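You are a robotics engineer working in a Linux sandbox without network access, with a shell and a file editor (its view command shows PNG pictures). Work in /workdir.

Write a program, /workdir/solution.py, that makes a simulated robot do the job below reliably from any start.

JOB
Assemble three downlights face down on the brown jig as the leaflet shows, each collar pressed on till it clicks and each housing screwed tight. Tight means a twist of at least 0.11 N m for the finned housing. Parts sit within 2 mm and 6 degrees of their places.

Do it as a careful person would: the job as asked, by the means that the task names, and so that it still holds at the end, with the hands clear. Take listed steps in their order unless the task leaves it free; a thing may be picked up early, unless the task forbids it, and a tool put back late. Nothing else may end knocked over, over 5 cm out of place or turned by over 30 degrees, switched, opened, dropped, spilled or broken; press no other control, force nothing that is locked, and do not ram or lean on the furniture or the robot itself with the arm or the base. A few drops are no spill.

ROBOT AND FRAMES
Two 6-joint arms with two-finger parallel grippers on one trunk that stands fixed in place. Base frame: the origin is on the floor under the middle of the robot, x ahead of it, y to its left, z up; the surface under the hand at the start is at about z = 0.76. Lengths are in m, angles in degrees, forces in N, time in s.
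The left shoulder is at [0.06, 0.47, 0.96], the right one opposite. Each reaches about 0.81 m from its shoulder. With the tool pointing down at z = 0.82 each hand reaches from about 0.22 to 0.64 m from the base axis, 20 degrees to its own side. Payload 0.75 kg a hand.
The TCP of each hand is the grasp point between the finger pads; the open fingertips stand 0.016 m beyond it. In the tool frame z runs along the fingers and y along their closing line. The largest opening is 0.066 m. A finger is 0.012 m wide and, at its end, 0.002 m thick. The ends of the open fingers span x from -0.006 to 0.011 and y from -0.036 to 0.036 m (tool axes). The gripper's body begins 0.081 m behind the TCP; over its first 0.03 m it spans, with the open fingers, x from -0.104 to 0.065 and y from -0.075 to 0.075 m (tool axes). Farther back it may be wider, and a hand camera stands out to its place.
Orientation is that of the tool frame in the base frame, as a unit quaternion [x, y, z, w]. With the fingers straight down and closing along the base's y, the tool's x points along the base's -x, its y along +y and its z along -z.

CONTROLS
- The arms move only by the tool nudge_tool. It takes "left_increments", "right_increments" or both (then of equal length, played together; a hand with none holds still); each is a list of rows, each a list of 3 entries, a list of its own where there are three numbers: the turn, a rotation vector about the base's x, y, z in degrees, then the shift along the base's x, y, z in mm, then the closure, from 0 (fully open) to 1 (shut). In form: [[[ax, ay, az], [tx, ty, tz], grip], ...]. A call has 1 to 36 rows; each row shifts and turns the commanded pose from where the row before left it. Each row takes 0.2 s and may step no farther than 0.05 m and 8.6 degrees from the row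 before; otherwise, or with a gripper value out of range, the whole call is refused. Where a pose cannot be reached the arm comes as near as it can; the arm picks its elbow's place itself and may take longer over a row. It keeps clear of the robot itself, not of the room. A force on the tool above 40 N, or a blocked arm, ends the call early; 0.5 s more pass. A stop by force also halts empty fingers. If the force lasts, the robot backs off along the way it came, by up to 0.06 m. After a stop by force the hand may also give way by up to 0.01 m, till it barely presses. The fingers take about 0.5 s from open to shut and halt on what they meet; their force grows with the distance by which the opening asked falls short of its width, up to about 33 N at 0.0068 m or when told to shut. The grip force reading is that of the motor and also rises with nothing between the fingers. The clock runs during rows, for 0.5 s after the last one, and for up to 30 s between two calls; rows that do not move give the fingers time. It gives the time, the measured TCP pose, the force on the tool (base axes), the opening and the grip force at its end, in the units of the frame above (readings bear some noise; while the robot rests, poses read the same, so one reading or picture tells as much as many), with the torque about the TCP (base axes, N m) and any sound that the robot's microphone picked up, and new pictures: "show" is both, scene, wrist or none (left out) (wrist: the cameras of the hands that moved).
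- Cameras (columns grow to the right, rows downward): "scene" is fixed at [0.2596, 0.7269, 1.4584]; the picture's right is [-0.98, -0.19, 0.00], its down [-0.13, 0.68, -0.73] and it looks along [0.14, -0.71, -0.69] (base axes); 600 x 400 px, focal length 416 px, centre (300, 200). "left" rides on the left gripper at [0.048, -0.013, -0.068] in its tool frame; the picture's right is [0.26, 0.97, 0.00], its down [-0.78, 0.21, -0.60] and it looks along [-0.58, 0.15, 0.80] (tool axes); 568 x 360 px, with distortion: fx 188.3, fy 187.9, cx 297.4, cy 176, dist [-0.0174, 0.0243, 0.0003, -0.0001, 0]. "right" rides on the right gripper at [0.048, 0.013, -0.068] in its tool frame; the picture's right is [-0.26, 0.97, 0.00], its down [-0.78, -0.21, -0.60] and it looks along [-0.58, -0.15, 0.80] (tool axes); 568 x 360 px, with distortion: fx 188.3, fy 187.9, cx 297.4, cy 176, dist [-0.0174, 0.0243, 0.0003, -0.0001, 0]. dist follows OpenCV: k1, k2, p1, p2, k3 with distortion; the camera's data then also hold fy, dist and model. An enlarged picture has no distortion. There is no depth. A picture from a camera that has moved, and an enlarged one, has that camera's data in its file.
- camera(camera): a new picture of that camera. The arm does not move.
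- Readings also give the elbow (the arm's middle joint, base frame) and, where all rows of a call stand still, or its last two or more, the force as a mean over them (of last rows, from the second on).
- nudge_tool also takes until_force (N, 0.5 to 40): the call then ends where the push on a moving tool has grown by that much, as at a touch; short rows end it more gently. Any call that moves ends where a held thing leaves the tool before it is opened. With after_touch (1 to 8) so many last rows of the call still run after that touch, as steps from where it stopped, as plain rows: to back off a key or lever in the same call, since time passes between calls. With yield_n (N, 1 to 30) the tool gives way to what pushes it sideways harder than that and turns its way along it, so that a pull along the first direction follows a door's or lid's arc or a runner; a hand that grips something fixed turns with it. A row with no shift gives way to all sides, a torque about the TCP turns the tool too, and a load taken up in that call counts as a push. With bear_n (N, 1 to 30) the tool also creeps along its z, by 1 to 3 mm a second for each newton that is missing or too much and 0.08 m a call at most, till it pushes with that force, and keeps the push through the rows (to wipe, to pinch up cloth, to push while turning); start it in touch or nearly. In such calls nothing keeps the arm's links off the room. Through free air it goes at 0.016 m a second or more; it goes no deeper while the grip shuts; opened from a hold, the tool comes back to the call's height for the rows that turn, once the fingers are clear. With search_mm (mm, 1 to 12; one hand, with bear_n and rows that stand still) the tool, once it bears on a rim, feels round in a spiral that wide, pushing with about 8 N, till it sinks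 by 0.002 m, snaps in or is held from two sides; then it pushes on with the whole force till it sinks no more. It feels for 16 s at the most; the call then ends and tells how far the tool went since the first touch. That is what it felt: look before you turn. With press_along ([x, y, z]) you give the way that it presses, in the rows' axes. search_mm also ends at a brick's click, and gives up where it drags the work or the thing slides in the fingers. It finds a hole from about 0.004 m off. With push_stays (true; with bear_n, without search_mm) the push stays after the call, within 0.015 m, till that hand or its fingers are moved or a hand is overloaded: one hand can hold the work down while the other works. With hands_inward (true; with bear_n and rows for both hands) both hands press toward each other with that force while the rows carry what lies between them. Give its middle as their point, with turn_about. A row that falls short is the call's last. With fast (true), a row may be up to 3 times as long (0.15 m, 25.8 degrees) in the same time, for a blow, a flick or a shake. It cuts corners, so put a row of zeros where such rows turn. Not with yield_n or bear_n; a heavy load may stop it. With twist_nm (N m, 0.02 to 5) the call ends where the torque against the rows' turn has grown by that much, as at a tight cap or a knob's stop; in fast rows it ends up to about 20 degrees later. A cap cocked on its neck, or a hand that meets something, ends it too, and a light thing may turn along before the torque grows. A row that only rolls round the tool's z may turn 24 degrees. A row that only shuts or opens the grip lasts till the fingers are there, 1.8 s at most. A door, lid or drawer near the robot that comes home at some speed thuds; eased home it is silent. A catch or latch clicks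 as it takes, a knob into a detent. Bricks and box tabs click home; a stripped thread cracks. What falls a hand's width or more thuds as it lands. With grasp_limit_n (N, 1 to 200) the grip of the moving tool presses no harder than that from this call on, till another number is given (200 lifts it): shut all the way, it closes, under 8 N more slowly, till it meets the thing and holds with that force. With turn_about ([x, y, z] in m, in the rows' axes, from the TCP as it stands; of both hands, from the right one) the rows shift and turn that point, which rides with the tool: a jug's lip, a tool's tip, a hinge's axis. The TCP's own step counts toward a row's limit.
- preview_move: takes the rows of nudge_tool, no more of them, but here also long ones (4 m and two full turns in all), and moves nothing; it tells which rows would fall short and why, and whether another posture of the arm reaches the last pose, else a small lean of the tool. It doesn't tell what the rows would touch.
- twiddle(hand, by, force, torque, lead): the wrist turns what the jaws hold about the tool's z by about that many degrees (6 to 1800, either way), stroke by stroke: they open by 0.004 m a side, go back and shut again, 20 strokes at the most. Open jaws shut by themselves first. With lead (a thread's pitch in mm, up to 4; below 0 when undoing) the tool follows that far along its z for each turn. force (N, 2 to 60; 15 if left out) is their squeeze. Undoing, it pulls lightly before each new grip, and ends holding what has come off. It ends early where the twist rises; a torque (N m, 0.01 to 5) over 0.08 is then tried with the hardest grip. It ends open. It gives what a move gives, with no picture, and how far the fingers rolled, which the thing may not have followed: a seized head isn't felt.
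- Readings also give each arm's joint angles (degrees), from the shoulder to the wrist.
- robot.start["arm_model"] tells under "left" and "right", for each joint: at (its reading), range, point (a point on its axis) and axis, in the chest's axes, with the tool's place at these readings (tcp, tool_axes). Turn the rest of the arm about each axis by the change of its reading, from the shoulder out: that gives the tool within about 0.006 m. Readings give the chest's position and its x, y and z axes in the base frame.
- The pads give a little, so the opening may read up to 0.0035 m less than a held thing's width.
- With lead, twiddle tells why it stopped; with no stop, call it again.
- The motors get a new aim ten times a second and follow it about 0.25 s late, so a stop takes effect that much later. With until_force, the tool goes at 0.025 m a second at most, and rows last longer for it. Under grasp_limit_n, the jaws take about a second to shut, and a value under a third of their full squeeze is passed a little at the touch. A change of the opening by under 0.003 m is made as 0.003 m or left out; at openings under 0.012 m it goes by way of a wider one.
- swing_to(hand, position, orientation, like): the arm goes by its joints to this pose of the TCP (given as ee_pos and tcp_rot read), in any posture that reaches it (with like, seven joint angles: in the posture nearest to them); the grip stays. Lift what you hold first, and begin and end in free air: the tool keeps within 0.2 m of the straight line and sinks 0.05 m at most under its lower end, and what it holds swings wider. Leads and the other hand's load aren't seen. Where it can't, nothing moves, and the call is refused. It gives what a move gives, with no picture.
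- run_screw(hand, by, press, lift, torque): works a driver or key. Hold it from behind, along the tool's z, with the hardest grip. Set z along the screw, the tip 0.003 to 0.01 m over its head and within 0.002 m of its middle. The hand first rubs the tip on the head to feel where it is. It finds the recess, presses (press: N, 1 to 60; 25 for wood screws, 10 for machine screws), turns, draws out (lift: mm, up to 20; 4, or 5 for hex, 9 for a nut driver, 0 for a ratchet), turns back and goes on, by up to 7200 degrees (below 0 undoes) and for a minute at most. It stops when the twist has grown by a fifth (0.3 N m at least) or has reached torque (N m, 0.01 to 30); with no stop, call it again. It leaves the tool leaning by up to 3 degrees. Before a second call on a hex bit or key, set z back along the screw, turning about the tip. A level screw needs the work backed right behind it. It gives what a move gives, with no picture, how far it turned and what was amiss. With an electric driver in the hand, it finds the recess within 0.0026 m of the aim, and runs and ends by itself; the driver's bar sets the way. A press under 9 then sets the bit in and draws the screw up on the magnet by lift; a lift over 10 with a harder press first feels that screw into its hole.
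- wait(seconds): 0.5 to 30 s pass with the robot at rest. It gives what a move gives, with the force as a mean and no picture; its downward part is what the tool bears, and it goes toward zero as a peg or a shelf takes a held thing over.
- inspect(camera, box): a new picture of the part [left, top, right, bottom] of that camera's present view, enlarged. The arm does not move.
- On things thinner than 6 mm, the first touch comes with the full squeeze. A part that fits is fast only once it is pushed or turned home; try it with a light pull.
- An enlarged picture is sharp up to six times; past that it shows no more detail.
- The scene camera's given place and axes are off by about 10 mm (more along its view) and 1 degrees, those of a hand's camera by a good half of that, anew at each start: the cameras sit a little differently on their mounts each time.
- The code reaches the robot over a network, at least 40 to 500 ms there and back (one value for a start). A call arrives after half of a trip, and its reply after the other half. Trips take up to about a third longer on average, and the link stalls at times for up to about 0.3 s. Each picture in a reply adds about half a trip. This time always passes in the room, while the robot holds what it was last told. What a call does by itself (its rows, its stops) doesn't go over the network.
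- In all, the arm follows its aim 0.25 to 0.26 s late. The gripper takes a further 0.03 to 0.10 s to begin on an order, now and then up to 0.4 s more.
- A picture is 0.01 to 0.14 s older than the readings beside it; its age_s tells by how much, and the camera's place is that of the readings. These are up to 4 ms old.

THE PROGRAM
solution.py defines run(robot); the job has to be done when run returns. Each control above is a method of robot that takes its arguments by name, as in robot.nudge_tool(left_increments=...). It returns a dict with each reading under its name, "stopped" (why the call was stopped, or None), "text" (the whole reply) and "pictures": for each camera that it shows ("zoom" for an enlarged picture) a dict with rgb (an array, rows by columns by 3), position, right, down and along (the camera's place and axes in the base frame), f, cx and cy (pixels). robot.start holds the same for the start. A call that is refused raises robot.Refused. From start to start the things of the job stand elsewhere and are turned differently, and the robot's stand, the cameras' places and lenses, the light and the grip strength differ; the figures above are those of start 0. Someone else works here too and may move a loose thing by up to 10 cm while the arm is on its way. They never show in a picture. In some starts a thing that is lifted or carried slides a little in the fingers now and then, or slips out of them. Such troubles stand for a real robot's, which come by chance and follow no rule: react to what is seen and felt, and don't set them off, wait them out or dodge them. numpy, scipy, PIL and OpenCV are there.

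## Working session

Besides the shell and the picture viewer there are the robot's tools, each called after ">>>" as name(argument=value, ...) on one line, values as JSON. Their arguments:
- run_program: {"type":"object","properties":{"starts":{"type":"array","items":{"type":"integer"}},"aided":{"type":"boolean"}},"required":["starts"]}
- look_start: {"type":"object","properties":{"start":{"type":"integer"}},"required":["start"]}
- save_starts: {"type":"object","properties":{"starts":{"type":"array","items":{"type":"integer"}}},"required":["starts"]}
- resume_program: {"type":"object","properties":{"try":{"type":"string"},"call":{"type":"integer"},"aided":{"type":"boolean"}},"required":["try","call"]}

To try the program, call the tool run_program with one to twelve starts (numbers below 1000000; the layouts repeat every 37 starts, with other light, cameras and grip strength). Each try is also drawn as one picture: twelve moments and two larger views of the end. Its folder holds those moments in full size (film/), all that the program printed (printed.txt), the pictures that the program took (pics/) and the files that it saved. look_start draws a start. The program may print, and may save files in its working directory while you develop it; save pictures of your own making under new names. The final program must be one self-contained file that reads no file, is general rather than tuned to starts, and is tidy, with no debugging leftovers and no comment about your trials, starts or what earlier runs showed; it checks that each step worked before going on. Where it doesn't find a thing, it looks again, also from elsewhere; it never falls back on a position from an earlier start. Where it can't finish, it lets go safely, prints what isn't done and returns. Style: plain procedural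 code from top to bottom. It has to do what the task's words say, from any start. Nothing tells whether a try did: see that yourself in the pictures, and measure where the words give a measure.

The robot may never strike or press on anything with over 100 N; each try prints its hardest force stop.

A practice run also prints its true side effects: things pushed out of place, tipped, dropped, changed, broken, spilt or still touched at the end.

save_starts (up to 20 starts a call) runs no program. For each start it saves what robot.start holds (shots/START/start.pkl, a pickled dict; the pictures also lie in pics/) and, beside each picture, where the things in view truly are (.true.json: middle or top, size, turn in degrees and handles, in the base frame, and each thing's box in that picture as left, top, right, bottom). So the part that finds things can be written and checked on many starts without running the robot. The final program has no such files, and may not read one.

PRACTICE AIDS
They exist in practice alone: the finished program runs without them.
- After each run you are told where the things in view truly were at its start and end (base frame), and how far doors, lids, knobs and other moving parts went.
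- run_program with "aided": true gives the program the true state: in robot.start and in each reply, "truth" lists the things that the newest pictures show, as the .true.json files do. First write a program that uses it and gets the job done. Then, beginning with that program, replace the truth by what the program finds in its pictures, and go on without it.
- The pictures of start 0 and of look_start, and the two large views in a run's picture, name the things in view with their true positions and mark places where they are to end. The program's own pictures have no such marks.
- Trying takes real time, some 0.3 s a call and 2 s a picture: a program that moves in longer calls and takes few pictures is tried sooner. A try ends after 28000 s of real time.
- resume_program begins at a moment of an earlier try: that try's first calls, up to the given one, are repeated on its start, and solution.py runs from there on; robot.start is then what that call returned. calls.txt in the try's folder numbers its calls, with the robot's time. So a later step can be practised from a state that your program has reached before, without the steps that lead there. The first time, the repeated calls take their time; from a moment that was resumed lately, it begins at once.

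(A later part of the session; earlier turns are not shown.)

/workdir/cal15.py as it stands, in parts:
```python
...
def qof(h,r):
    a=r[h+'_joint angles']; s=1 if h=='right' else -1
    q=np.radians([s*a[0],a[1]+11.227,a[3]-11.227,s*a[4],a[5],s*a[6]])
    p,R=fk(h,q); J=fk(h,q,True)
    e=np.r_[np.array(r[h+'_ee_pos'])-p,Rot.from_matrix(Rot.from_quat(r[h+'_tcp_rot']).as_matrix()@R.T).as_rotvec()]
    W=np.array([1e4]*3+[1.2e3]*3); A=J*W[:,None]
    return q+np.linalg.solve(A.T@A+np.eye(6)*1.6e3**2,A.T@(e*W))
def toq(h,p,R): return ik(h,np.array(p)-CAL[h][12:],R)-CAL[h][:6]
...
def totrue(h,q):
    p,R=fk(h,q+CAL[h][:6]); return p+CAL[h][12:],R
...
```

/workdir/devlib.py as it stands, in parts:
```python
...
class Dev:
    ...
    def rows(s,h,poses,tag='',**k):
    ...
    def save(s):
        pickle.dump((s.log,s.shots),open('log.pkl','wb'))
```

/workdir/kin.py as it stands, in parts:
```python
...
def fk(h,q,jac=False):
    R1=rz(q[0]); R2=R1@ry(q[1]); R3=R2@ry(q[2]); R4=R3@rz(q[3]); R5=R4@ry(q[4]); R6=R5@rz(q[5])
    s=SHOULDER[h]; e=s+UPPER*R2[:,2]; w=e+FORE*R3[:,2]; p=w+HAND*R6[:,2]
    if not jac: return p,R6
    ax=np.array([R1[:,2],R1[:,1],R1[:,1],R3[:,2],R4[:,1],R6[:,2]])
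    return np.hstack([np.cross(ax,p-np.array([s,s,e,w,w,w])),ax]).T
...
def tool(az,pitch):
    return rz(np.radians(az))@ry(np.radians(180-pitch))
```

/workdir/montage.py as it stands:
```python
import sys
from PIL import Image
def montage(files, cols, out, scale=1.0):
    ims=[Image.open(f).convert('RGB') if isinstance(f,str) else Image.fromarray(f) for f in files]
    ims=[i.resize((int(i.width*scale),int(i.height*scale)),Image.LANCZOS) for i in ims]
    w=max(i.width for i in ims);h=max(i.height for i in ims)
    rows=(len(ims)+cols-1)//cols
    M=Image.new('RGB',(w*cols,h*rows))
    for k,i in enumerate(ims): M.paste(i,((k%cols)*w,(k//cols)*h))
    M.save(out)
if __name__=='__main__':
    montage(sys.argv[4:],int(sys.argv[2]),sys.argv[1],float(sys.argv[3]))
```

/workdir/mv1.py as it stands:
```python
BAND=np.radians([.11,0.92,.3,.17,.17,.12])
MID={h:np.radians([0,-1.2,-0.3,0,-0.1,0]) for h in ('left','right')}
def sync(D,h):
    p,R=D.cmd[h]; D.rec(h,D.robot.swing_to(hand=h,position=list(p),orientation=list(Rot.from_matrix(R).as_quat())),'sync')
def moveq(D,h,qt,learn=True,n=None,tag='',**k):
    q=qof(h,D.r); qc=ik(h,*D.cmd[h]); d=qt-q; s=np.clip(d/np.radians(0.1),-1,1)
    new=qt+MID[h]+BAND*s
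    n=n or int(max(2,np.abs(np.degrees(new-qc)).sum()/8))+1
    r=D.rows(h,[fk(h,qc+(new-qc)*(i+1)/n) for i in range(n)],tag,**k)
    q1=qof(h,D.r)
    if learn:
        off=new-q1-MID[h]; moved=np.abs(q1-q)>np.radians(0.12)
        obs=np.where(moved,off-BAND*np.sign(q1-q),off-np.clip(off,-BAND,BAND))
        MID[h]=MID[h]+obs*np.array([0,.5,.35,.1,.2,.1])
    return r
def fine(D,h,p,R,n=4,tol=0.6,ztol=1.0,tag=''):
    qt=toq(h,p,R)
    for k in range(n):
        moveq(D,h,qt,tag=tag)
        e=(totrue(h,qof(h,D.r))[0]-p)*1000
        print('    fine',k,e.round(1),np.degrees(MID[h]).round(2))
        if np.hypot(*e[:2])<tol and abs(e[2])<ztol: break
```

>>> resume_program(try="020_start15", call=220, aided=true)

```text
start 15: the program ran to its end; ended at 406 s after 76 calls; force stops 0; side effects: dl housing2 is still touched; picture: runs/021_start15/film.png
truly, at the start (base frame, m): trim ring middle [0.289, 0.279, 0.766], turned 74.0 degrees; small bowl middle [0.296, 0.081, 0.773], turned 134.0 degrees; led module middle [0.552, -0.006, 0.765], turned 39.0 degrees; trim ring middle [0.412, 0.255, 0.766], turned -102.0 degrees; small bowl middle [0.425, 0.366, 0.773], turned -161.0 degrees; spot lens middle [0.382, 0.054, 0.765], turned -64.0 degrees; led module middle [0.367, -0.06, 0.765], turned 172.0 degrees; trim ring middle [0.563, 0.266, 0.766], turned -89.0 degrees; small bowl middle [0.573, 0.383, 0.773], turned -26.0 degrees; spot lens middle [0.327, -0.159, 0.765], turned -34.0 degrees; led module middle [0.43, -0.274, 0.765], turned -158.0 degrees; small collar middle [0.549, -0.166, 0.771], turned -20.0 degrees; finned housing middle [0.289, -0.4, 0.791], turned 50.0 degrees; small collar middle [0.595, -0.317, 0.771], turned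 66.0 degrees; finned housing middle [0.388, -0.356, 0.791], turned -172.0 degrees; small collar middle [0.499, -0.25, 0.771], turned -84.0 degrees
truly, at the end (base frame, m): trim ring middle [0.289, 0.279, 0.766], turned 74.0 degrees; small bowl middle [0.47, -0.026, 0.79], turned 142.0 degrees; led module middle [0.552, -0.006, 0.765], turned 39.0 degrees; trim ring middle [0.47, -0.025, 0.78], turned -91.0 degrees; small bowl middle [0.425, 0.366, 0.773], turned -161.0 degrees; led module middle [0.47, -0.026, 0.819], turned 166.0 degrees; trim ring middle [0.563, 0.266, 0.766], turned -89.0 degrees; small bowl middle [0.573, 0.383, 0.773], turned -26.0 degrees; small collar middle [0.549, -0.166, 0.771], turned -20.0 degrees; finned housing middle [0.289, -0.4, 0.791], turned 50.0 degrees; finned housing middle [0.47, -0.025, 0.808], turned 34.0 degrees; small collar middle [0.47, -0.026, 0.807], turned -61.0 degrees; finned housing middle [0.636, -0.139, 0.791], turned -79.0 degrees; downlight leaflet middle [0.72, 0.204, 0.893], turned -91.0 degrees
nned housing', 'centre': [0.469, -0.025, 0.809], 'yaw': -134.0, 'tilt': 2, 'foot_top_z': [0.777, 0.841]}
  width 0.0658 0.1
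back az 91.9 [ -3.99  -4.09 816.7 ] [-8.1, -6.8, 1.3] [0.01, -0.2, -0.03] 0.0658 None ['clock: 379.6']
  width 0.0517 32.4
shut az 91.9 [ -2.8   -4.37 816.73] [-6.4, -5.9, 2.0] [0.05, -0.03, -0.01] 0.0517 None ['clock: 381.2']
  turn az 61.6 [ -2.29  -3.22 814.21] [2.7, 2.9, 5.0] [-0.04, 0.35, 0.08] 0.0515 None ['clock: 383.9']
  turn az 32.1 [ -5.08  -2.62 815.44] [-6.3, -6.9, 0.6] [0.27, -0.07, 0.04] 0.0515 None ['clock: 385.7']
  turn az 2.6 [ -6.31  -0.19 815.79] [-3.5, -5.9, 0.2] [0.39, -0.05, 0.09] 0.0515 None ['clock: 387.4']
     T {'name': 'trim ring', 'centre': [0.47, -0.026, 0.78], 'yaw': -91.0, 'tilt': 2, 'foot_top_z': [0.772, 0.788]}
     T {'name': 'finned housing', 'centre': [0.469, -0.025, 0.808], 'yaw': 137.0, 'tilt': 2, 'foot_top_z': [0.777, 0.84]}
  width 0.0655 0.0
back az 91.8 [ -3.82  -3.17 816.5 ] [-7.0, -4.3, 0.9] [-0.04, -0.1, -0.01] 0.0655 None ['clock: 391.8']
  width 0.052 33.3
shut az 91.9 [ -1.91  -4.03 817.06] [-0.2, -1.0, 2.6] [-0.13, 0.19, 0.13] 0.052 None ['clock: 393.5']
  turn az 61.8 [ -1.59  -2.75 815.2 ] [4.7, 3.8, 5.6] [0.0, 0.42, 0.07] 0.0517 None ['clock: 395.3']
  turn az 32.3 [ -4.86  -2.48 816.42] [-4.7, -6.7, -0.8] [0.32, -0.14, 0.07] 0.0517 None ['clock: 397.0']
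  turn az 3.0 [ -5.78  -0.05 816.96] [-4.6, -6.9, 0.2] [0.43, -0.06, 0.24] 0.0517 None ['clock: 398.8']
     T {'name': 'trim ring', 'centre': [0.47, -0.026, 0.78], 'yaw': -91.0, 'tilt': 2, 'foot_top_z': [0.771, 0.788]}
     T {'name': 'finned housing', 'centre': [0.469, -0.025, 0.808], 'yaw': 47.0, 'tilt': 2, 'foot_top_z': [0.775, 0.84]}
  width 0.0658 0.1
back az 92.1 [ -4.96  -3.34 816.16] [-9.2, -7.0, 1.5] [0.05, -0.17, -0.05] 0.0658 None ['clock: 403.2']
  width 0.0522 32.9
shut az 91.9 [ -2.1   -4.59 817.35] [-1.7, -2.7, 1.6] [-0.07, 0.11, 0.07] 0.0522 None ['clock: 404.3']
  turn az 77.3 [ -1.06  -3.55 817.1 ] [-6.8, -6.4, -1.7] [0.03, -0.24, 0.0] 0.0517 stopped in row 4 (right hand): the torque grew by the amount asked; the commanded pose is now the measured one ['clock: 406.3', 'stopped in row 4 (right hand): the torque grew by the amount asked; the commanded pose is now the measured one']
     T {'name': 'trim ring', 'centre': [0.47, -0.025, 0.78], 'yaw': -91.0, 'tilt': 1, 'foot_top_z': [0.773, 0.788]}
     T {'name': 'finned housing', 'centre': [0.47, -0.025, 0.808], 'yaw': 34.0, 'tilt': 1, 'foot_top_z': [0.777, 0.84]}
```

```bash
cd /workdir; cat runs/021_start15/printed.txt | cut -c1-220 | head -120
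```

```text
back az 92.0 [ -4.72  -4.04 817.13] [-7.9, -6.7, 1.0] [0.01, -0.21, -0.05] 0.066 None ['clock: 284.6']
  width 0.0517 33.3
shut az 91.9 [ -2.57  -5.37 817.35] [-8.0, -6.4, 1.3] [0.06, -0.21, -0.08] 0.0517 None ['clock: 285.7']
  turn az 62.2 [ -2.77  -4.11 815.52] [0.0, -2.5, 8.6] [-0.1, 0.39, 0.08] 0.0505 None ['clock: 287.9']
  turn az 32.2 [ -6.08  -2.9  816.44] [-5.5, -7.6, 1.5] [0.19, -0.11, 0.02] 0.05 None ['clock: 289.8']
  turn az 2.6 [ -8.24  -0.24 815.84] [-6.9, -6.8, -0.1] [0.32, -0.02, 0.12] 0.05 None ['clock: 291.7']
     T {'name': 'trim ring', 'centre': [0.47, -0.026, 0.779], 'yaw': -91.0, 'tilt': 1, 'foot_top_z': [0.772, 0.786]}
     T {'name': 'finned housing', 'centre': [0.47, -0.025, 0.81], 'yaw': 122.0, 'tilt': 1, 'foot_top_z': [0.778, 0.842]}
  width 0.066 0.1
back az 91.9 [ -4.31  -3.89 816.81] [-8.9, -7.5, 1.6] [0.02, -0.18, -0.07] 0.066 None ['clock: 296.1']
  width 0.0508 33.3
shut az 91.9 [ -1.7   -5.81 816.45] [-8.1, -7.6, 0.1] [0.09, -0.19, -0.15] 0.0508 None ['clock: 297.7']
  turn az 62.2 [ -2.76  -4.41 815.98] [-0.7, -2.4, 8.8] [-0.11, 0.36, 0.09] 0.0503 None ['clock: 299.9']
  turn az 32.4 [ -6.01  -2.86 816.96] [-7.5, -9.1, 0.8] [0.26, -0.04, 0.04] 0.0495 None ['clock: 301.6']
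  turn az 2.7 [ -7.7    0.05 816.61] [-7.6, -7.0, -0.1] [0.31, -0.05, 0.09] 0.049 None ['clock: 303.5']
     T {'name': 'trim ring', 'centre': [0.471, -0.025, 0.78], 'yaw': -90.0, 'tilt': 2, 'foot_top_z': [0.771, 0.788]}
     T {'name': 'finned housing', 'centre': [0.472, -0.025, 0.81], 'yaw': 34.0, 'tilt': 2, 'foot_top_z': [0.778, 0.842]}
  width 0.066 0.1
back az 91.9 [ -3.58  -3.9  816.93] [-8.7, -7.0, 0.7] [0.03, -0.2, -0.08] 0.066 None ['clock: 307.9']
  width 0.051 33.1
shut az 91.7 [ -1.77  -5.52 816.22] [-8.1, -6.5, -0.4] [0.14, -0.11, -0.1] 0.051 None ['clock: 309.6']
  turn az 62.2 [ -3.06  -3.98 815.63] [1.3, -0.5, 6.6] [-0.16, 0.4, 0.09] 0.0508 None ['clock: 312.2']
  turn az 32.4 [ -6.1   -2.97 816.14] [-5.8, -7.4, 0.7] [0.12, 0.05, 0.03] 0.0508 None ['clock: 314.1']
  turn az 2.6 [ -7.5    0.19 816.28] [-6.3, -8.6, 0.7] [0.26, 0.05, 0.11] 0.0508 None ['clock: 315.9']
     T {'name': 'trim ring', 'centre': [0.47, -0.026, 0.779], 'yaw': -91.0, 'tilt': 1, 'foot_top_z': [0.772, 0.787]}
     T {'name': 'finned housing', 'centre': [0.47, -0.025, 0.81], 'yaw': -54.0, 'tilt': 1, 'foot_top_z': [0.778, 0.841]}
  width 0.0658 0.0
back az 91.8 [ -4.    -3.66 815.98] [-8.3, -5.9, 0.8] [0.05, -0.18, -0.07] 0.0658 None ['clock: 320.1']
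  width 0.0525 33.4
shut az 92.0 [ -2.71  -4.33 816.8 ] [-8.9, -6.9, 1.3] [0.06, -0.13, -0.04] 0.0525 None ['clock: 321.7']
  turn az 61.8 [ -2.01  -2.63 815.  ] [4.8, 4.0, 4.9] [0.02, 0.46, 0.05] 0.0525 None ['clock: 323.9']
  turn az 32.3 [ -5.27  -2.1  816.  ] [-6.4, -6.7, 0.3] [0.29, -0.09, 0.07] 0.0525 None ['clock: 325.8']
  turn az 2.5 [ -5.99   0.81 816.33] [-3.7, -4.1, 0.1] [0.33, -0.01, 0.1] 0.0525 None ['clock: 327.6']
     T {'name': 'trim ring', 'centre': [0.47, -0.026, 0.78], 'yaw': -91.0, 'tilt': 2, 'foot_top_z': [0.771, 0.789]}
     T {'name': 'finned housing', 'centre': [0.469, -0.025, 0.81], 'yaw': -143.0, 'tilt': 2, 'foot_top_z': [0.777, 0.842]}
  width 0.066 0.1
back az 91.7 [ -3.05  -4.04 816.46] [-8.9, -7.3, 0.9] [0.03, -0.19, -0.07] 0.066 None ['clock: 332.0']
  width 0.0525 32.7
shut az 91.9 [ -2.36  -3.71 816.91] [-4.9, -3.5, 2.3] [0.0, -0.05, 0.02] 0.0525 None ['clock: 333.6']
  turn az 61.7 [ -2.48  -1.77 816.36] [4.6, 3.6, 6.1] [0.01, 0.53, 0.04] 0.0525 None ['clock: 335.8']
  turn az 32.3 [ -5.15  -1.95 817.29] [-5.8, -5.3, 0.3] [0.32, -0.08, 0.03] 0.0525 None ['clock: 337.5']
  turn az 2.4 [ -5.75   0.87 817.86] [-3.7, -5.5, -1.2] [0.37, -0.02, 0.11] 0.0525 None ['clock: 339.3']
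     T {'name': 'trim ring', 'centre': [0.47, -0.026, 0.78], 'yaw': -91.0, 'tilt': 3, 'foot_top_z': [0.771, 0.789]}
     T {'name': 'finned housing', 'centre': [0.469, -0.025, 0.81], 'yaw': 128.0, 'tilt': 3, 'foot_top_z': [0.777, 0.842]}
  width 0.066 0.1
back az 92.0 [ -3.71  -4.23 816.28] [-8.4, -6.7, 1.9] [0.04, -0.2, -0.03] 0.066 None ['clock: 344.1']
  width 0.052 33.1
shut az 92.0 [ -2.97  -4.05 816.96] [-4.0, -4.1, 1.6] [-0.02, -0.01, 0.0] 0.052 None ['clock: 345.8']
  turn az 61.7 [ -1.91  -2.54 814.83] [4.1, 3.0, 6.6] [-0.06, 0.41, 0.03] 0.052 None ['clock: 348.3']
  turn az 32.5 [ -5.18  -2.5  815.98] [-6.5, -6.4, 0.3] [0.28, -0.05, 0.04] 0.052 None ['clock: 350.1']
  turn az 2.7 [ -6.14   0.05 816.36] [-4.8, -7.2, 0.2] [0.36, -0.05, 0.08] 0.052 None ['clock: 351.8']
     T {'name': 'trim ring', 'centre': [0.47, -0.026, 0.78], 'yaw': -91.0, 'tilt': 2, 'foot_top_z': [0.771, 0.788]}
     T {'name': 'finned housing', 'centre': [0.469, -0.025, 0.809], 'yaw': 40.0, 'tilt': 2, 'foot_top_z': [0.777, 0.842]}
  width 0.066 0.1
back az 91.9 [ -3.36  -3.39 815.93] [-9.9, -7.2, 0.4] [-0.02, -0.2, -0.09] 0.066 None ['clock: 356.2']
  width 0.052 32.7
shut az 91.9 [ -3.19  -3.15 816.37] [-8.7, -6.9, 0.6] [0.13, -0.15, -0.12] 0.052 None ['clock: 357.4']
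  turn az 61.8 [ -1.82  -2.04 814.19] [5.4, 5.0, 5.3] [0.01, 0.41, 0.04] 0.052 None ['clock: 359.5']
  turn az 32.1 [ -5.22  -2.38 815.36] [-3.5, -4.1, 0.3] [0.37, -0.11, 0.02] 0.0517 None ['clock: 361.3']
  turn az 2.3 [ -5.8    0.45 816.21] [-4.3, -6.4, 0.4] [0.37, -0.04, 0.13] 0.0517 None ['clock: 363.1']
     T {'name': 'trim ring', 'centre': [0.47, -0.026, 0.78], 'yaw': -91.0, 'tilt': 2, 'foot_top_z': [0.772, 0.789]}
     T {'name': 'finned housing', 'centre': [0.469, -0.025, 0.809], 'yaw': -46.0, 'tilt': 2, 'foot_top_z': [0.777, 0.842]}
  width 0.0658 0.1
back az 92.1 [ -4.    -3.33 816.68] [-8.5, -6.6, 1.0] [0.02, -0.14, -0.05] 0.0658 None ['clock: 367.4']
  width 0.052 32.6
shut az 92.1 [ -2.75  -3.4  816.98] [-8.8, -6.6, 0.9] [0.06, -0.09, -0.05] 0.052 None ['clock: 369.1']
  turn az 61.9 [ -1.67  -2.05 814.81] [4.0, 4.1, 5.6] [-0.06, 0.39, 0.03] 0.0517 None ['clock: 371.7']
  turn az 32.3 [ -4.7   -2.37 816.18] [-4.3, -5.1, 0.0] [0.34, -0.13, 0.07] 0.0517 None ['clock: 373.4']
  turn az 2.6 [ -5.14  -0.12 816.68] [-4.5, -7.3, -0.6] [0.38, -0.06, 0.12] 0.0517 None ['clock: 375.2']
     T {'name': 'trim ring', 'centre': [0.47, -0.026, 0.78], 'yaw': -91.0, 'tilt': 2, 'foot_top_z': [0.772, 0.788]}
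     T {'name': 'finned housing', 'centre': [0.469, -0.025, 0.809], 'yaw': -134.0, 'tilt': 2, 'foot_top_z': [0.777, 0.841]}
  width 0.0658 0.1
back az 91.9 [ -3.99  -4.09 816.7 ] [-8.1, -6.8, 1.3] [0.01, -0.2, -0.03] 0.0658 None ['clock: 379.6']
  width 0.0517 32.4
shut az 91.9 [ -2.8   -4.37 816.73] [-6.4, -5.9, 2.0] [0.05, -0.03, -0.01] 0.0517 None ['clock: 381.2']
  turn az 61.6 [ -2.29  -3.22 814.21] [2.7, 2.9, 5.0] [-0.04, 0.35, 0.08] 0.0515 None ['clock: 383.9']
  turn az 32.1 [ -5.08  -2.62 815.44] [-6.3, -6.9, 0.6] [0.27, -0.07, 0.04] 0.0515 None ['clock: 385.7']
  turn az 2.6 [ -6.31  -0.19 815.79] [-3.5, -5.9, 0.2] [0.39, -0.05, 0.09] 0.0515 None ['clock: 387.4']
     T {'name': 'trim ring', 'centre': [0.47, -0.026, 0.78], 'yaw': -91.0, 'tilt': 2, 'foot_top_z': [0.772, 0.788]}
     T {'name': 'finned housing', 'centre': [0.469, -0.025, 0.808], 'yaw': 137.0, 'tilt': 2, 'foot_top_z': [0.777, 0.84]}
  width 0.0655 0.0
back az 91.8 [ -3.82  -3.17 816.5 ] [-7.0, -4.3, 0.9] [-0.04, -0.1, -0.01] 0.0655 None ['clock: 391.8']
  width 0.052 33.3
shut az 91.9 [ -1.91  -4.03 817.06] [-0.2, -1.0, 2.6] [-0.13, 0.19, 0.13] 0.052 None ['clock: 393.5']
  turn az 61.8 [ -1.59  -2.75 815.2 ] [4.7, 3.8, 5.6] [0.0, 0.42, 0.07] 0.0517 None ['clock: 395.3']
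  turn az 32.3 [ -4.86  -2.48 816.42] [-4.7, -6.7, -0.8] [0.32, -0.14, 0.07] 0.0517 None ['clock: 397.0']
  turn az 3.0 [ -5.78  -0.05 816.96] [-4.6, -6.9, 0.2] [0.43, -0.06, 0.24] 0.0517 None ['clock: 398.8']
     T {'name': 'trim ring', 'centre': [0.47, -0.026, 0.78], 'yaw': -91.0, 'tilt': 2, 'foot_top_z': [0.771, 0.788]}
     T {'name': 'finned housing', 'centre': [0.469, -0.025, 0.808], 'yaw': 47.0, 'tilt': 2, 'foot_top_z': [0.775, 0.84]}
  width 0.0658 0.1
back az 92.1 [ -4.96  -3.34 816.16] [-9.2, -7.0, 1.5] [0.05, -0.17, -0.05] 0.0658 None ['clock: 403.2']
  width 0.0522 32.9
shut az 91.9 [ -2.1   -4.59 817.35] [-1.7, -2.7, 1.6] [-0.07, 0.11, 0.07] 0.0522 None ['clock: 404.3']
  turn az 77.3 [ -1.06  -3.55 817.1 ] [-6.8, -6.4, -1.7] [0.03, -0.24, 0.0] 0.0517 stopped in row 4 (right hand): the torque grew by the amount asked; the commanded pose is now the measured one ['clock: 406.3', 'stopped 
     T {'name': 'trim ring', 'centre': [0.47, -0.025, 0.78], 'yaw': -91.0, 'tilt': 1, 'foot_top_z': [0.773, 0.788]}
     T {'name': 'finned housing', 'centre': [0.47, -0.025, 0.808], 'yaw': 34.0, 'tilt': 1, 'foot_top_z': [0.777, 0.84]}
```

```bash
cd /workdir; tail -9 runs/021_start15/calls.txt | cut -c1-200; cat kin.py devlib.py cal15.py mv1.py > solution.py; cat >> solution.py <<'E'
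def run(robot):
    np.set_printoptions(suppress=True,linewidth=200,precision=2)
    D=Dev(robot); h='right'
    def now(h): return totrue(h,qof(h,D.r))
    def grip(h,g,**k):
        D.g[h]=g; D.rows(h,[D.cmd[h]]*2,**k); print('  width',D.r[h+'_width'],D.r[h+'_gripper_force'])
    def extra(r): return [l for l in r['text'].split('\n') if not l.startswith(('left','right','chest','clock'))]
    def tr():
        r=robot.camera(camera=h); T=r['truth']; T=T['things'] if isinstance(T,dict) else T
        print('      T',[(t['name'][:4],t['centre'],t['yaw'],t['tilt']) for t in T if np.hypot(t['centre'][0]-0.47,t['centre'][1]+0.025)<0.02 and t['name'][:4] in('finn','trim')])
    ST=np.array([0.46994,-0.02503,0]); Z=np.array([0,0,1.])
    D.g[h]=0; D.rows(h,[D.cmd[h]]*3)
    pitch=25
    def pose(az,tip=0.818): R=tool(az,pitch); return fk(h,toq(h,ST+Z*tip-R[:,2]*0.016,R)+MID[h])
    D.cmd[h]=pose(80); sync(D,h); D.cmd[h]=pose(85); sync(D,h)
    def report(tag):
        p,R=now(h); r=D.r
        print(tag,'az',round(np.degrees(np.arctan2(-R[0,1],R[1,1])),1),(p+R[:,2]*0.016-ST)*1000,r[h+'_contact_force'],r[h+'_ft_torque'],'t6 %.3f'%(R[:,2]@r[h+'_ft_torque']),r[h+'_width'],r['stopped'],extra(r))
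    report('open'); tr()
    grip(h,1); report('shut'); tr()
    for a in range(85,10,-3):
        r=D.rows(h,[pose(a-1),pose(a-2),pose(a-3)]); report('  turn %d'%(a-3))
        if a%2: tr()
        if r['stopped']: break
    D.save()
E
```

```text
288 395.3 s nudge_tool
289 397.0 s nudge_tool
290 398.8 s nudge_tool
291 398.8 s camera
292 400.0 s nudge_tool
293 403.2 s nudge_tool
294 404.3 s nudge_tool
295 406.3 s nudge_tool
296 406.4 s camera
```

>>> resume_program(try="021_start15", call=296, aided=true)

```text
start 15: the program ran to its end; ended at 441 s after 44 calls; force stops 0; side effects: dl housing2 is still touched; picture: runs/022_start15/film.png
truly, at the start (base frame, m): trim ring middle [0.289, 0.279, 0.766], turned 74.0 degrees; small bowl middle [0.296, 0.081, 0.773], turned 134.0 degrees; led module middle [0.552, -0.006, 0.765], turned 39.0 degrees; trim ring middle [0.412, 0.255, 0.766], turned -102.0 degrees; small bowl middle [0.425, 0.366, 0.773], turned -161.0 degrees; spot lens middle [0.382, 0.054, 0.765], turned -64.0 degrees; led module middle [0.367, -0.06, 0.765], turned 172.0 degrees; trim ring middle [0.563, 0.266, 0.766], turned -89.0 degrees; small bowl middle [0.573, 0.383, 0.773], turned -26.0 degrees; spot lens middle [0.327, -0.159, 0.765], turned -34.0 degrees; led module middle [0.43, -0.274, 0.765], turned -158.0 degrees; small collar middle [0.549, -0.166, 0.771], turned -20.0 degrees; finned housing middle [0.289, -0.4, 0.791], turned 50.0 degrees; small collar middle [0.595, -0.317, 0.771], turned 66.0 degrees; finned housing middle [0.388, -0.356, 0.791], turned -172.0 degrees; small collar middle [0.499, -0.25, 0.771], turned -84.0 degrees
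truly, at the end (base frame, m): trim ring middle [0.289, 0.279, 0.766], turned 74.0 degrees; spot lens middle [0.531, 0.186, 0.765], turned 115.0 degrees; led module middle [0.552, -0.006, 0.765], turned 39.0 degrees; trim ring middle [0.47, -0.024, 0.78], turned -91.0 degrees; small bowl middle [0.425, 0.366, 0.773], turned -161.0 degrees; trim ring middle [0.563, 0.266, 0.766], turned -89.0 degrees; small bowl middle [0.573, 0.383, 0.773], turned -26.0 degrees; small collar middle [0.549, -0.166, 0.771], turned -20.0 degrees; finned housing middle [0.289, -0.4, 0.791], turned 50.0 degrees; small collar middle [0.595, -0.317, 0.771], turned 66.0 degrees; finned housing middle [0.47, -0.023, 0.807], turned 33.0 degrees; finned housing middle [0.636, -0.139, 0.791], turned -79.0 degrees; downlight leaflet middle [0.72, 0.204, 0.893], turned -91.0 degrees
.0527 None []
      T [('trim', [0.47, -0.024, 0.779], -91.0, 1), ('finn', [0.47, -0.024, 0.807], 33.0, 1)]
  turn 55 az 59.0 [ -1.08   2.01 822.87] [0.2, -2.2, 7.5] [-0.15, 0.68, 0.92] t6 -0.630 0.0525 None []
  turn 52 az 54.0 [ -0.28   2.78 823.13] [4.2, 4.0, 3.7] [-0.09, 0.26, 0.38] t6 -0.279 0.053 None []
      T [('trim', [0.47, -0.024, 0.779], -91.0, 1), ('finn', [0.47, -0.024, 0.807], 33.0, 1)]
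  turn 49 az 51.0 [ -0.08   2.68 822.67] [-0.1, -0.6, 2.3] [0.14, 0.06, 0.3] t6 -0.212 0.0525 None []
  turn 46 az 48.5 [  0.27   2.18 822.57] [3.0, 3.0, 2.4] [-0.02, 0.16, 0.42] t6 -0.335 0.0525 None []
      T [('trim', [0.47, -0.024, 0.779], -91.0, 0), ('finn', [0.47, -0.024, 0.806], 33.0, 0)]
  turn 43 az 46.1 [  0.04   2.36 822.6 ] [2.7, 1.1, 1.4] [-0.02, 0.12, 0.54] t6 -0.458 0.0522 None []
  turn 40 az 43.7 [  0.14   2.15 822.95] [-1.6, -4.1, 0.8] [0.27, -0.11, 0.72] t6 -0.591 0.0522 None []
      T [('trim', [0.47, -0.024, 0.779], -91.0, 1), ('finn', [0.47, -0.024, 0.807], 33.0, 1)]
  turn 37 az 41.2 [ -0.57   1.42 823.09] [-4.6, -5.7, 1.1] [0.16, -0.12, 0.7] t6 -0.609 0.0525 None []
  turn 34 az 37.5 [ -1.48   0.86 823.02] [-3.0, -5.0, 1.8] [0.16, 0.01, 0.68] t6 -0.554 0.0525 None []
      T [('trim', [0.47, -0.024, 0.779], -91.0, 1), ('finn', [0.47, -0.024, 0.807], 33.0, 1)]
  turn 31 az 35.3 [ -2.01   0.97 823.26] [-5.7, -7.9, 0.6] [0.17, 0.02, 0.81] t6 -0.663 0.0525 None []
  turn 28 az 30.3 [ -2.03   0.63 822.81] [-4.1, -5.7, 0.3] [0.07, 0.02, 0.36] t6 -0.296 0.0525 None []
      T [('trim', [0.47, -0.024, 0.779], -91.0, 1), ('finn', [0.47, -0.024, 0.807], 33.0, 1)]
  turn 25 az 28.1 [ -2.71   0.79 823.07] [-5.9, -7.5, 2.6] [0.0, 0.01, 0.52] t6 -0.469 0.0522 None []
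  turn 22 az 24.5 [ -1.97   1.22 823.29] [-4.7, -7.7, 0.6] [0.23, -0.1, 0.44] t6 -0.324 0.0522 None []
      T [('trim', [0.47, -0.024, 0.779], -91.0, 1), ('finn', [0.47, -0.024, 0.807], 33.0, 1)]
  turn 19 az 22.2 [ -2.48   1.66 824.01] [-4.8, -7.2, 1.3] [0.28, 0.03, 0.67] t6 -0.487 0.0522 None []
  turn 16 az 19.7 [ -2.21   2.17 824.42] [-6.1, -8.5, 0.9] [0.12, -0.02, 0.63] t6 -0.522 0.0522 None []
      T [('trim', [0.47, -0.024, 0.78], -91.0, 2), ('finn', [0.47, -0.023, 0.807], 33.0, 2)]
  turn 13 az 17.9 [ -1.73   2.34 824.4 ] [-5.9, -8.9, 2.3] [0.3, 0.0, 0.97] t6 -0.751 0.0522 None []
  turn 10 az 14.0 [ -2.43   2.13 824.11] [-6.3, -9.9, 2.6] [0.1, -0.01, 0.66] t6 -0.554 0.0525 None []
      T [('trim', [0.47, -0.024, 0.78], -91.0, 2), ('finn', [0.47, -0.023, 0.807], 33.0, 2)]
```

```bash
cd /workdir; cat runs/022_start15/printed.txt | cut -c1-220 | head -120
```

```text
open az 85.2 [ -0.78  -0.06 822.36] [-8.8, -7.1, 1.0] [0.06, -0.24, -0.03] t6 -0.072 0.0658 None []
      T [('trim', [0.47, -0.025, 0.778], -91.0, 0), ('finn', [0.47, -0.025, 0.806], 34.0, 0)]
  width 0.0525 32.7
shut az 85.2 [ -0.94  -0.07 822.54] [-7.8, -7.2, 1.2] [0.14, -0.17, -0.08] t6 0.007 0.0525 None []
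      T [('trim', [0.47, -0.025, 0.779], -91.0, 0), ('finn', [0.47, -0.025, 0.806], 34.0, 0)]
  turn 82 az 84.1 [ -0.33   1.53 822.51] [4.2, 1.9, 6.8] [-0.08, 0.46, 0.54] t6 -0.302 0.0525 None []
      T [('trim', [0.47, -0.024, 0.779], -91.0, 0), ('finn', [0.47, -0.024, 0.806], 33.0, 0)]
  turn 79 az 81.6 [ -0.32   2.63 822.13] [5.7, 3.2, 6.0] [-0.09, 0.32, 0.51] t6 -0.334 0.0527 None []
  turn 76 az 79.5 [ -0.05   3.24 822.18] [7.3, 5.6, 4.4] [-0.15, 0.44, 0.77] t6 -0.530 0.053 None []
      T [('trim', [0.47, -0.024, 0.779], -91.0, 0), ('finn', [0.47, -0.024, 0.806], 33.0, 0)]
  turn 73 az 76.2 [  0.2    3.59 821.85] [7.7, 6.6, 4.3] [-0.1, 0.33, 0.7] t6 -0.511 0.053 None []
  turn 70 az 72.6 [  0.28   3.44 821.35] [5.8, 4.6, 5.1] [-0.12, 0.24, 0.44] t6 -0.318 0.0527 None []
      T [('trim', [0.47, -0.024, 0.778], -91.0, 0), ('finn', [0.47, -0.024, 0.806], 33.0, 0)]
  turn 67 az 69.6 [  0.13   2.74 821.35] [7.3, 6.1, 4.2] [-0.01, 0.36, 0.56] t6 -0.367 0.0527 None []
  turn 64 az 67.3 [ -0.02   1.84 821.3 ] [3.5, 1.3, 6.1] [-0.08, 0.49, 0.75] t6 -0.508 0.0527 None []
      T [('trim', [0.47, -0.024, 0.779], -91.0, 0), ('finn', [0.47, -0.024, 0.806], 33.0, 0)]
  turn 61 az 64.4 [ -0.47   1.62 821.88] [4.6, 2.6, 6.1] [-0.04, 0.55, 0.78] t6 -0.510 0.0525 None []
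  turn 58 az 62.0 [ -0.88   1.71 822.2 ] [-2.4, -5.3, 6.2] [0.26, 0.39, 0.93] t6 -0.640 0.0527 None []
      T [('trim', [0.47, -0.024, 0.779], -91.0, 1), ('finn', [0.47, -0.024, 0.807], 33.0, 1)]
  turn 55 az 59.0 [ -1.08   2.01 822.87] [0.2, -2.2, 7.5] [-0.15, 0.68, 0.92] t6 -0.630 0.0525 None []
  turn 52 az 54.0 [ -0.28   2.78 823.13] [4.2, 4.0, 3.7] [-0.09, 0.26, 0.38] t6 -0.279 0.053 None []
      T [('trim', [0.47, -0.024, 0.779], -91.0, 1), ('finn', [0.47, -0.024, 0.807], 33.0, 1)]
  turn 49 az 51.0 [ -0.08   2.68 822.67] [-0.1, -0.6, 2.3] [0.14, 0.06, 0.3] t6 -0.212 0.0525 None []
  turn 46 az 48.5 [  0.27   2.18 822.57] [3.0, 3.0, 2.4] [-0.02, 0.16, 0.42] t6 -0.335 0.0525 None []
      T [('trim', [0.47, -0.024, 0.779], -91.0, 0), ('finn', [0.47, -0.024, 0.806], 33.0, 0)]
  turn 43 az 46.1 [  0.04   2.36 822.6 ] [2.7, 1.1, 1.4] [-0.02, 0.12, 0.54] t6 -0.458 0.0522 None []
  turn 40 az 43.7 [  0.14   2.15 822.95] [-1.6, -4.1, 0.8] [0.27, -0.11, 0.72] t6 -0.591 0.0522 None []
      T [('trim', [0.47, -0.024, 0.779], -91.0, 1), ('finn', [0.47, -0.024, 0.807], 33.0, 1)]
  turn 37 az 41.2 [ -0.57   1.42 823.09] [-4.6, -5.7, 1.1] [0.16, -0.12, 0.7] t6 -0.609 0.0525 None []
  turn 34 az 37.5 [ -1.48   0.86 823.02] [-3.0, -5.0, 1.8] [0.16, 0.01, 0.68] t6 -0.554 0.0525 None []
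      T [('trim', [0.47, -0.024, 0.779], -91.0, 1), ('finn', [0.47, -0.024, 0.807], 33.0, 1)]
  turn 31 az 35.3 [ -2.01   0.97 823.26] [-5.7, -7.9, 0.6] [0.17, 0.02, 0.81] t6 -0.663 0.0525 None []
  turn 28 az 30.3 [ -2.03   0.63 822.81] [-4.1, -5.7, 0.3] [0.07, 0.02, 0.36] t6 -0.296 0.0525 None []
      T [('trim', [0.47, -0.024, 0.779], -91.0, 1), ('finn', [0.47, -0.024, 0.807], 33.0, 1)]
  turn 25 az 28.1 [ -2.71   0.79 823.07] [-5.9, -7.5, 2.6] [0.0, 0.01, 0.52] t6 -0.469 0.0522 None []
  turn 22 az 24.5 [ -1.97   1.22 823.29] [-4.7, -7.7, 0.6] [0.23, -0.1, 0.44] t6 -0.324 0.0522 None []
      T [('trim', [0.47, -0.024, 0.779], -91.0, 1), ('finn', [0.47, -0.024, 0.807], 33.0, 1)]
  turn 19 az 22.2 [ -2.48   1.66 824.01] [-4.8, -7.2, 1.3] [0.28, 0.03, 0.67] t6 -0.487 0.0522 None []
  turn 16 az 19.7 [ -2.21   2.17 824.42] [-6.1, -8.5, 0.9] [0.12, -0.02, 0.63] t6 -0.522 0.0522 None []
      T [('trim', [0.47, -0.024, 0.78], -91.0, 2), ('finn', [0.47, -0.023, 0.807], 33.0, 2)]
  turn 13 az 17.9 [ -1.73   2.34 824.4 ] [-5.9, -8.9, 2.3] [0.3, 0.0, 0.97] t6 -0.751 0.0522 None []
  turn 10 az 14.0 [ -2.43   2.13 824.11] [-6.3, -9.9, 2.6] [0.1, -0.01, 0.66] t6 -0.554 0.0525 None []
      T [('trim', [0.47, -0.024, 0.78], -91.0, 2), ('finn', [0.47, -0.023, 0.807], 33.0, 2)]
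```

```bash
cd /workdir; grep inspect runs/016_start15/calls.txt | tr '\n' ';'; sed -n '/^lens/,/^collar/p' runs/016_start15/printed.txt | cut -c1-150;  cat kin.py devlib.py cal15.py mv1.py > solution.py; cat >> solution.py <<'E'
def run(robot):
    np.set_printoptions(suppress=True,linewidth=200,precision=2)
    D=Dev(robot); h='left'
    def now(h): return totrue(h,qof(h,D.r))
    def extra(r): return [l for l in r['text'].split('\n') if not l.startswith(('left','right','chest'))]
    def tr():
        r=robot.camera(camera=h); T=r['truth']; T=T['things'] if isinstance(T,dict) else T
        print('      T',[(t['name'][:6],t['centre'],t['foot_top_z'],t['tilt']) for t in T if np.hypot(t['centre'][0]-0.47,t['centre'][1]+0.025)<0.02])
    ST=np.array([0.46994,-0.02503,0]); Z=np.array([0,0,1.])
    D.g[h]=1
    def report(tag):
        p,R=now(h); r=D.r
        print(tag,(p+R[:,2]*0.016-ST)*1000,r[h+'_contact_force'],r[h+'_width'],r['stopped'],extra(r))
    report('start'); tr()
    D.rows(h,[D.cmd[h]]*4,bear_n=5,press_along=[0,0,-1],search_mm=3); report('search'); tr()
    D.g[h]=0.4; D.rows(h,[D.cmd[h]]*4); report('open'); tr()
E
```

```text
7 16.4 s inspect;14 24.9 s inspect;18 37.1 s inspect;23 42.0 s inspect;33 52.6 s inspect;39 58.5 s inspect;43 65.7 s inspect;50 72.9 s inspect;54 79.8 s inspect;59 84.6 s inspect;69 95.2 s inspect;75 101.0 s inspect;79 106.4 s inspect;86 113.2 s inspect;90 118.8 s inspect;95 123.5 s inspect;105 134.0 s inspect;111 140.9 s inspect;116 152.4 s inspect;123 159.8 s inspect;127 165.5 s inspect;132 170.3 s inspect;142 180.9 s inspect;153 199.3 s inspect;157 204.5 s inspect;165 212.4 s inspect;169 217.8 s inspect;173 221.5 s inspect;183 232.1 s inspect;189 237.7 s inspect;lens
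    fine 0 [-0.6  0.1  2.3] [ 0.   -1.18 -0.36  0.04 -0.12 -0.05]
    fine 0 [-0.8  0.4 -0.8] [ 0.   -1.15 -0.5   0.12 -0.01 -0.14]
    fine 0 [-0.   1.5  1.2] [ 0.   -1.05 -0.48  0.09 -0.16 -0.1 ]
    fine 1 [ 1.4 -0.7  1.2] [ 0.   -1.03 -0.44  0.07 -0.15 -0.07]
    fine 2 [ 1.3 -0.7  1.3] [ 0.   -1.03 -0.38  0.1  -0.15 -0.12]
  width 0.0255 32.8
    fine 0 [ 1.  -1.1 -0.4] [ 0.   -1.18 -0.57  0.13 -0.02 -0.18]
    fine 0 [ 0.3 -0.4  0.5] [ 0.   -1.31 -0.34  0.13 -0.15 -0.16]
    fine 1 [ 0.1  1.2 -2.3] [ 0.   -1.43 -0.3   0.07 -0.21 -0.1 ]
    fine 2 [ 0.2  0.3 -1.7] [ 0.   -1.53 -0.26  0.05 -0.23 -0.07]
    fine 3 [-0.   0.2  0.2] [ 0.   -1.52 -0.25  0.04 -0.24 -0.04]
  down 811.6 [ -1.02   0.33 812.13] [-2.2, 1.0, 2.5] None None
  down 808.6 [ -0.09   0.05 808.42] [-7.9, 9.2, 1.5] None None
  down 805.6 [ -0.44   0.16 804.84] [-3.2, 4.6, 0.9] None None
  down 802.6 [ -0.66   0.7  801.33] [-7.7, 9.8, 1.5] None None
  down 799.6 [  0.41  -0.88 800.67] [1.2, -1.4, 4.2] None None
  down 796.6 [  0.53  -0.91 800.55] [-5.8, 7.7, 6.3] None None
  down 793.6 [  0.98  -1.39 800.5 ] [-5.9, 7.5, 9.2] None None
  down 790.6 [  2.81  -3.42 800.21] [1.3, -2.0, 11.7] None None
  down 787.6 [  2.86  -3.62 800.18] [-0.8, 1.3, 11.7] None None
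  width 0.0403 0.1
    fine 0 [-0.2 -0.2 -0.4] [ 0.   -1.41 -0.4   0.08 -0.2  -0.06]
collar
```

>>> resume_program(try="016_start15", call=101, aided=true)

```text
start 15: the program ran to its end; ended at 149 s after 5 calls; force stops 0; side effects: dl bowl1 is still touched; picture: runs/023_start15/film.png
truly, at the start (base frame, m): trim ring middle [0.289, 0.279, 0.766], turned 74.0 degrees; small bowl middle [0.296, 0.081, 0.773], turned 134.0 degrees; led module middle [0.552, -0.006, 0.765], turned 39.0 degrees; trim ring middle [0.412, 0.255, 0.766], turned -102.0 degrees; small bowl middle [0.425, 0.366, 0.773], turned -161.0 degrees; spot lens middle [0.382, 0.054, 0.765], turned -64.0 degrees; led module middle [0.367, -0.06, 0.765], turned 172.0 degrees; trim ring middle [0.563, 0.266, 0.766], turned -89.0 degrees; small bowl middle [0.573, 0.383, 0.773], turned -26.0 degrees; spot lens middle [0.327, -0.159, 0.765], turned -34.0 degrees; led module middle [0.43, -0.274, 0.765], turned -158.0 degrees; small collar middle [0.549, -0.166, 0.771], turned -20.0 degrees; finned housing middle [0.289, -0.4, 0.791], turned 50.0 degrees; small collar middle [0.595, -0.317, 0.771], turned 66.0 degrees; finned housing middle [0.388, -0.356, 0.791], turned -172.0 degrees; small collar middle [0.499, -0.25, 0.771], turned -84.0 degrees
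truly, at the end (base frame, m): trim ring middle [0.289, 0.279, 0.766], turned 74.0 degrees; small bowl middle [0.473, -0.023, 0.791], turned 135.0 degrees; led module middle [0.552, -0.006, 0.765], turned 39.0 degrees; trim ring middle [0.471, -0.025, 0.778], turned -90.0 degrees; small bowl middle [0.425, 0.366, 0.773], turned -161.0 degrees; spot lens middle [0.473, -0.024, 0.809], turned -50.0 degrees; led module middle [0.367, -0.06, 0.765], turned 172.0 degrees; trim ring middle [0.563, 0.266, 0.766], turned -89.0 degrees; small bowl middle [0.573, 0.383, 0.773], turned -26.0 degrees; spot lens middle [0.327, -0.159, 0.765], turned -34.0 degrees; led module middle [0.43, -0.274, 0.765], turned -158.0 degrees; small collar middle [0.549, -0.166, 0.771], turned -20.0 degrees; finned housing middle [0.289, -0.4, 0.791], turned 50.0 degrees; small collar middle [0.595, -0.317, 0.771], turned 66.0 degrees; finned housing middle [0.388, -0.356, 0.791], turned -172.0 degrees; small collar middle [0.499, -0.25, 0.771], turned -84.0 degrees
start [  1.39  -2.04 805.23] [-5.7, 7.9, 5.9] 0.0253 None ['clock: 130.5']
      T [('small ', [0.47, -0.026, 0.788], [0.775, 0.801], 0), ('trim r', [0.47, -0.026, 0.778], [0.772, 0.785], 0), ('spot l', [0.469, -0.026, 0.807], [0.802, 0.812], 0)]
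search [  2.    -2.61 803.72] [0.3, -4.4, 7.9] 0.0253 None ['clock: 147.3', 'the left tool went since the first touch: [0.0003, -0.0006, -0.0016]']
      T [('small ', [0.47, -0.025, 0.788], [0.775, 0.801], 0), ('trim r', [0.47, -0.025, 0.778], [0.772, 0.785], 0), ('spot l', [0.47, -0.027, 0.806], [0.8, 0.811], 1)]
open [  1.27  -3.8  804.14] [-0.7, -6.5, 7.3] 0.0387 None ['clock: 149.0']
      T [('small ', [0.473, -0.023, 0.791], [0.774, 0.808], 10), ('trim r', [0.471, -0.025, 0.778], [0.772, 0.785], 0), ('spot l', [0.473, -0.024, 0.809], [0.799, 0.819], 18)]
```

```bash
cd /workdir; ls runs/007_start15/pics | head -30; sed -n '/^def run/,$p' runs/007_start15/solution.py; python montage.py v/a.png 3 0.9 $(ls runs/007_start15/pics/*zoom.png | head -12)
```

```text
000_left.json
000_left.png
000_right.json
000_right.png
000_scene.json
000_scene.png
001_zoom.json
001_zoom.png
005_zoom.json
005_zoom.png
009_zoom.json
009_zoom.png
012_zoom.json
012_zoom.png
016_zoom.json
016_zoom.png
021_zoom.json
021_zoom.png
024_zoom.json
024_zoom.png
027_zoom.json
027_zoom.png
031_zoom.json
031_zoom.png
037_zoom.json
037_zoom.png
038_zoom.json
038_zoom.png
040_zoom.json
040_zoom.png
def run(robot):
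    np.set_printoptions(suppress=True,linewidth=200)
    D=Dev(robot)
    r=robot.inspect(camera='left',box=[0,0,568,360]); print(list(r))
    for h in ('left','right'):
        D.goq(h,[0.3,0.25 if h=='left' else -0.25,0.98],tool(0,0))
        for g in (0,0.33,0.66,1):
            D.g[h]=g; D.go(h,*D.cmd[h]); D.rec(h,robot.wait(seconds=0.5),'w'); print(D.r[h+'_width'])
            D.shot(h,'finger',[174,70,414,222])
        D.g[h]=0
    # right camera looks at the left gripper
    D.goq('left',*toread('left',[0.36,0.05,0.95],tool(-45,0)))
    for P,R in (([0.36,-0.06,0.93],tool(90,40)),):
        D.goq('right',*toread('right',P,R))
        for roll in (-45,0,45,90,135):
            D.goq('left',*toread('left',[0.36,0.05,0.95],tool(-45+roll,0)))
            D.shot('right','look')
            D.shot('right','look',[174,100,414,252])
    D.goq('left',[0.3,0.3,1.0],tool(0,0))
    D.goq('right',*toread('right',[0.367,-0.06,0.85],tool(50,0)))
    for z in (0.80,0.785): fine(D,'right',[0.367,-0.06,z],tool(50,0),6)
    D.shot('right','led',[174,70,414,222])
    D.save()
```

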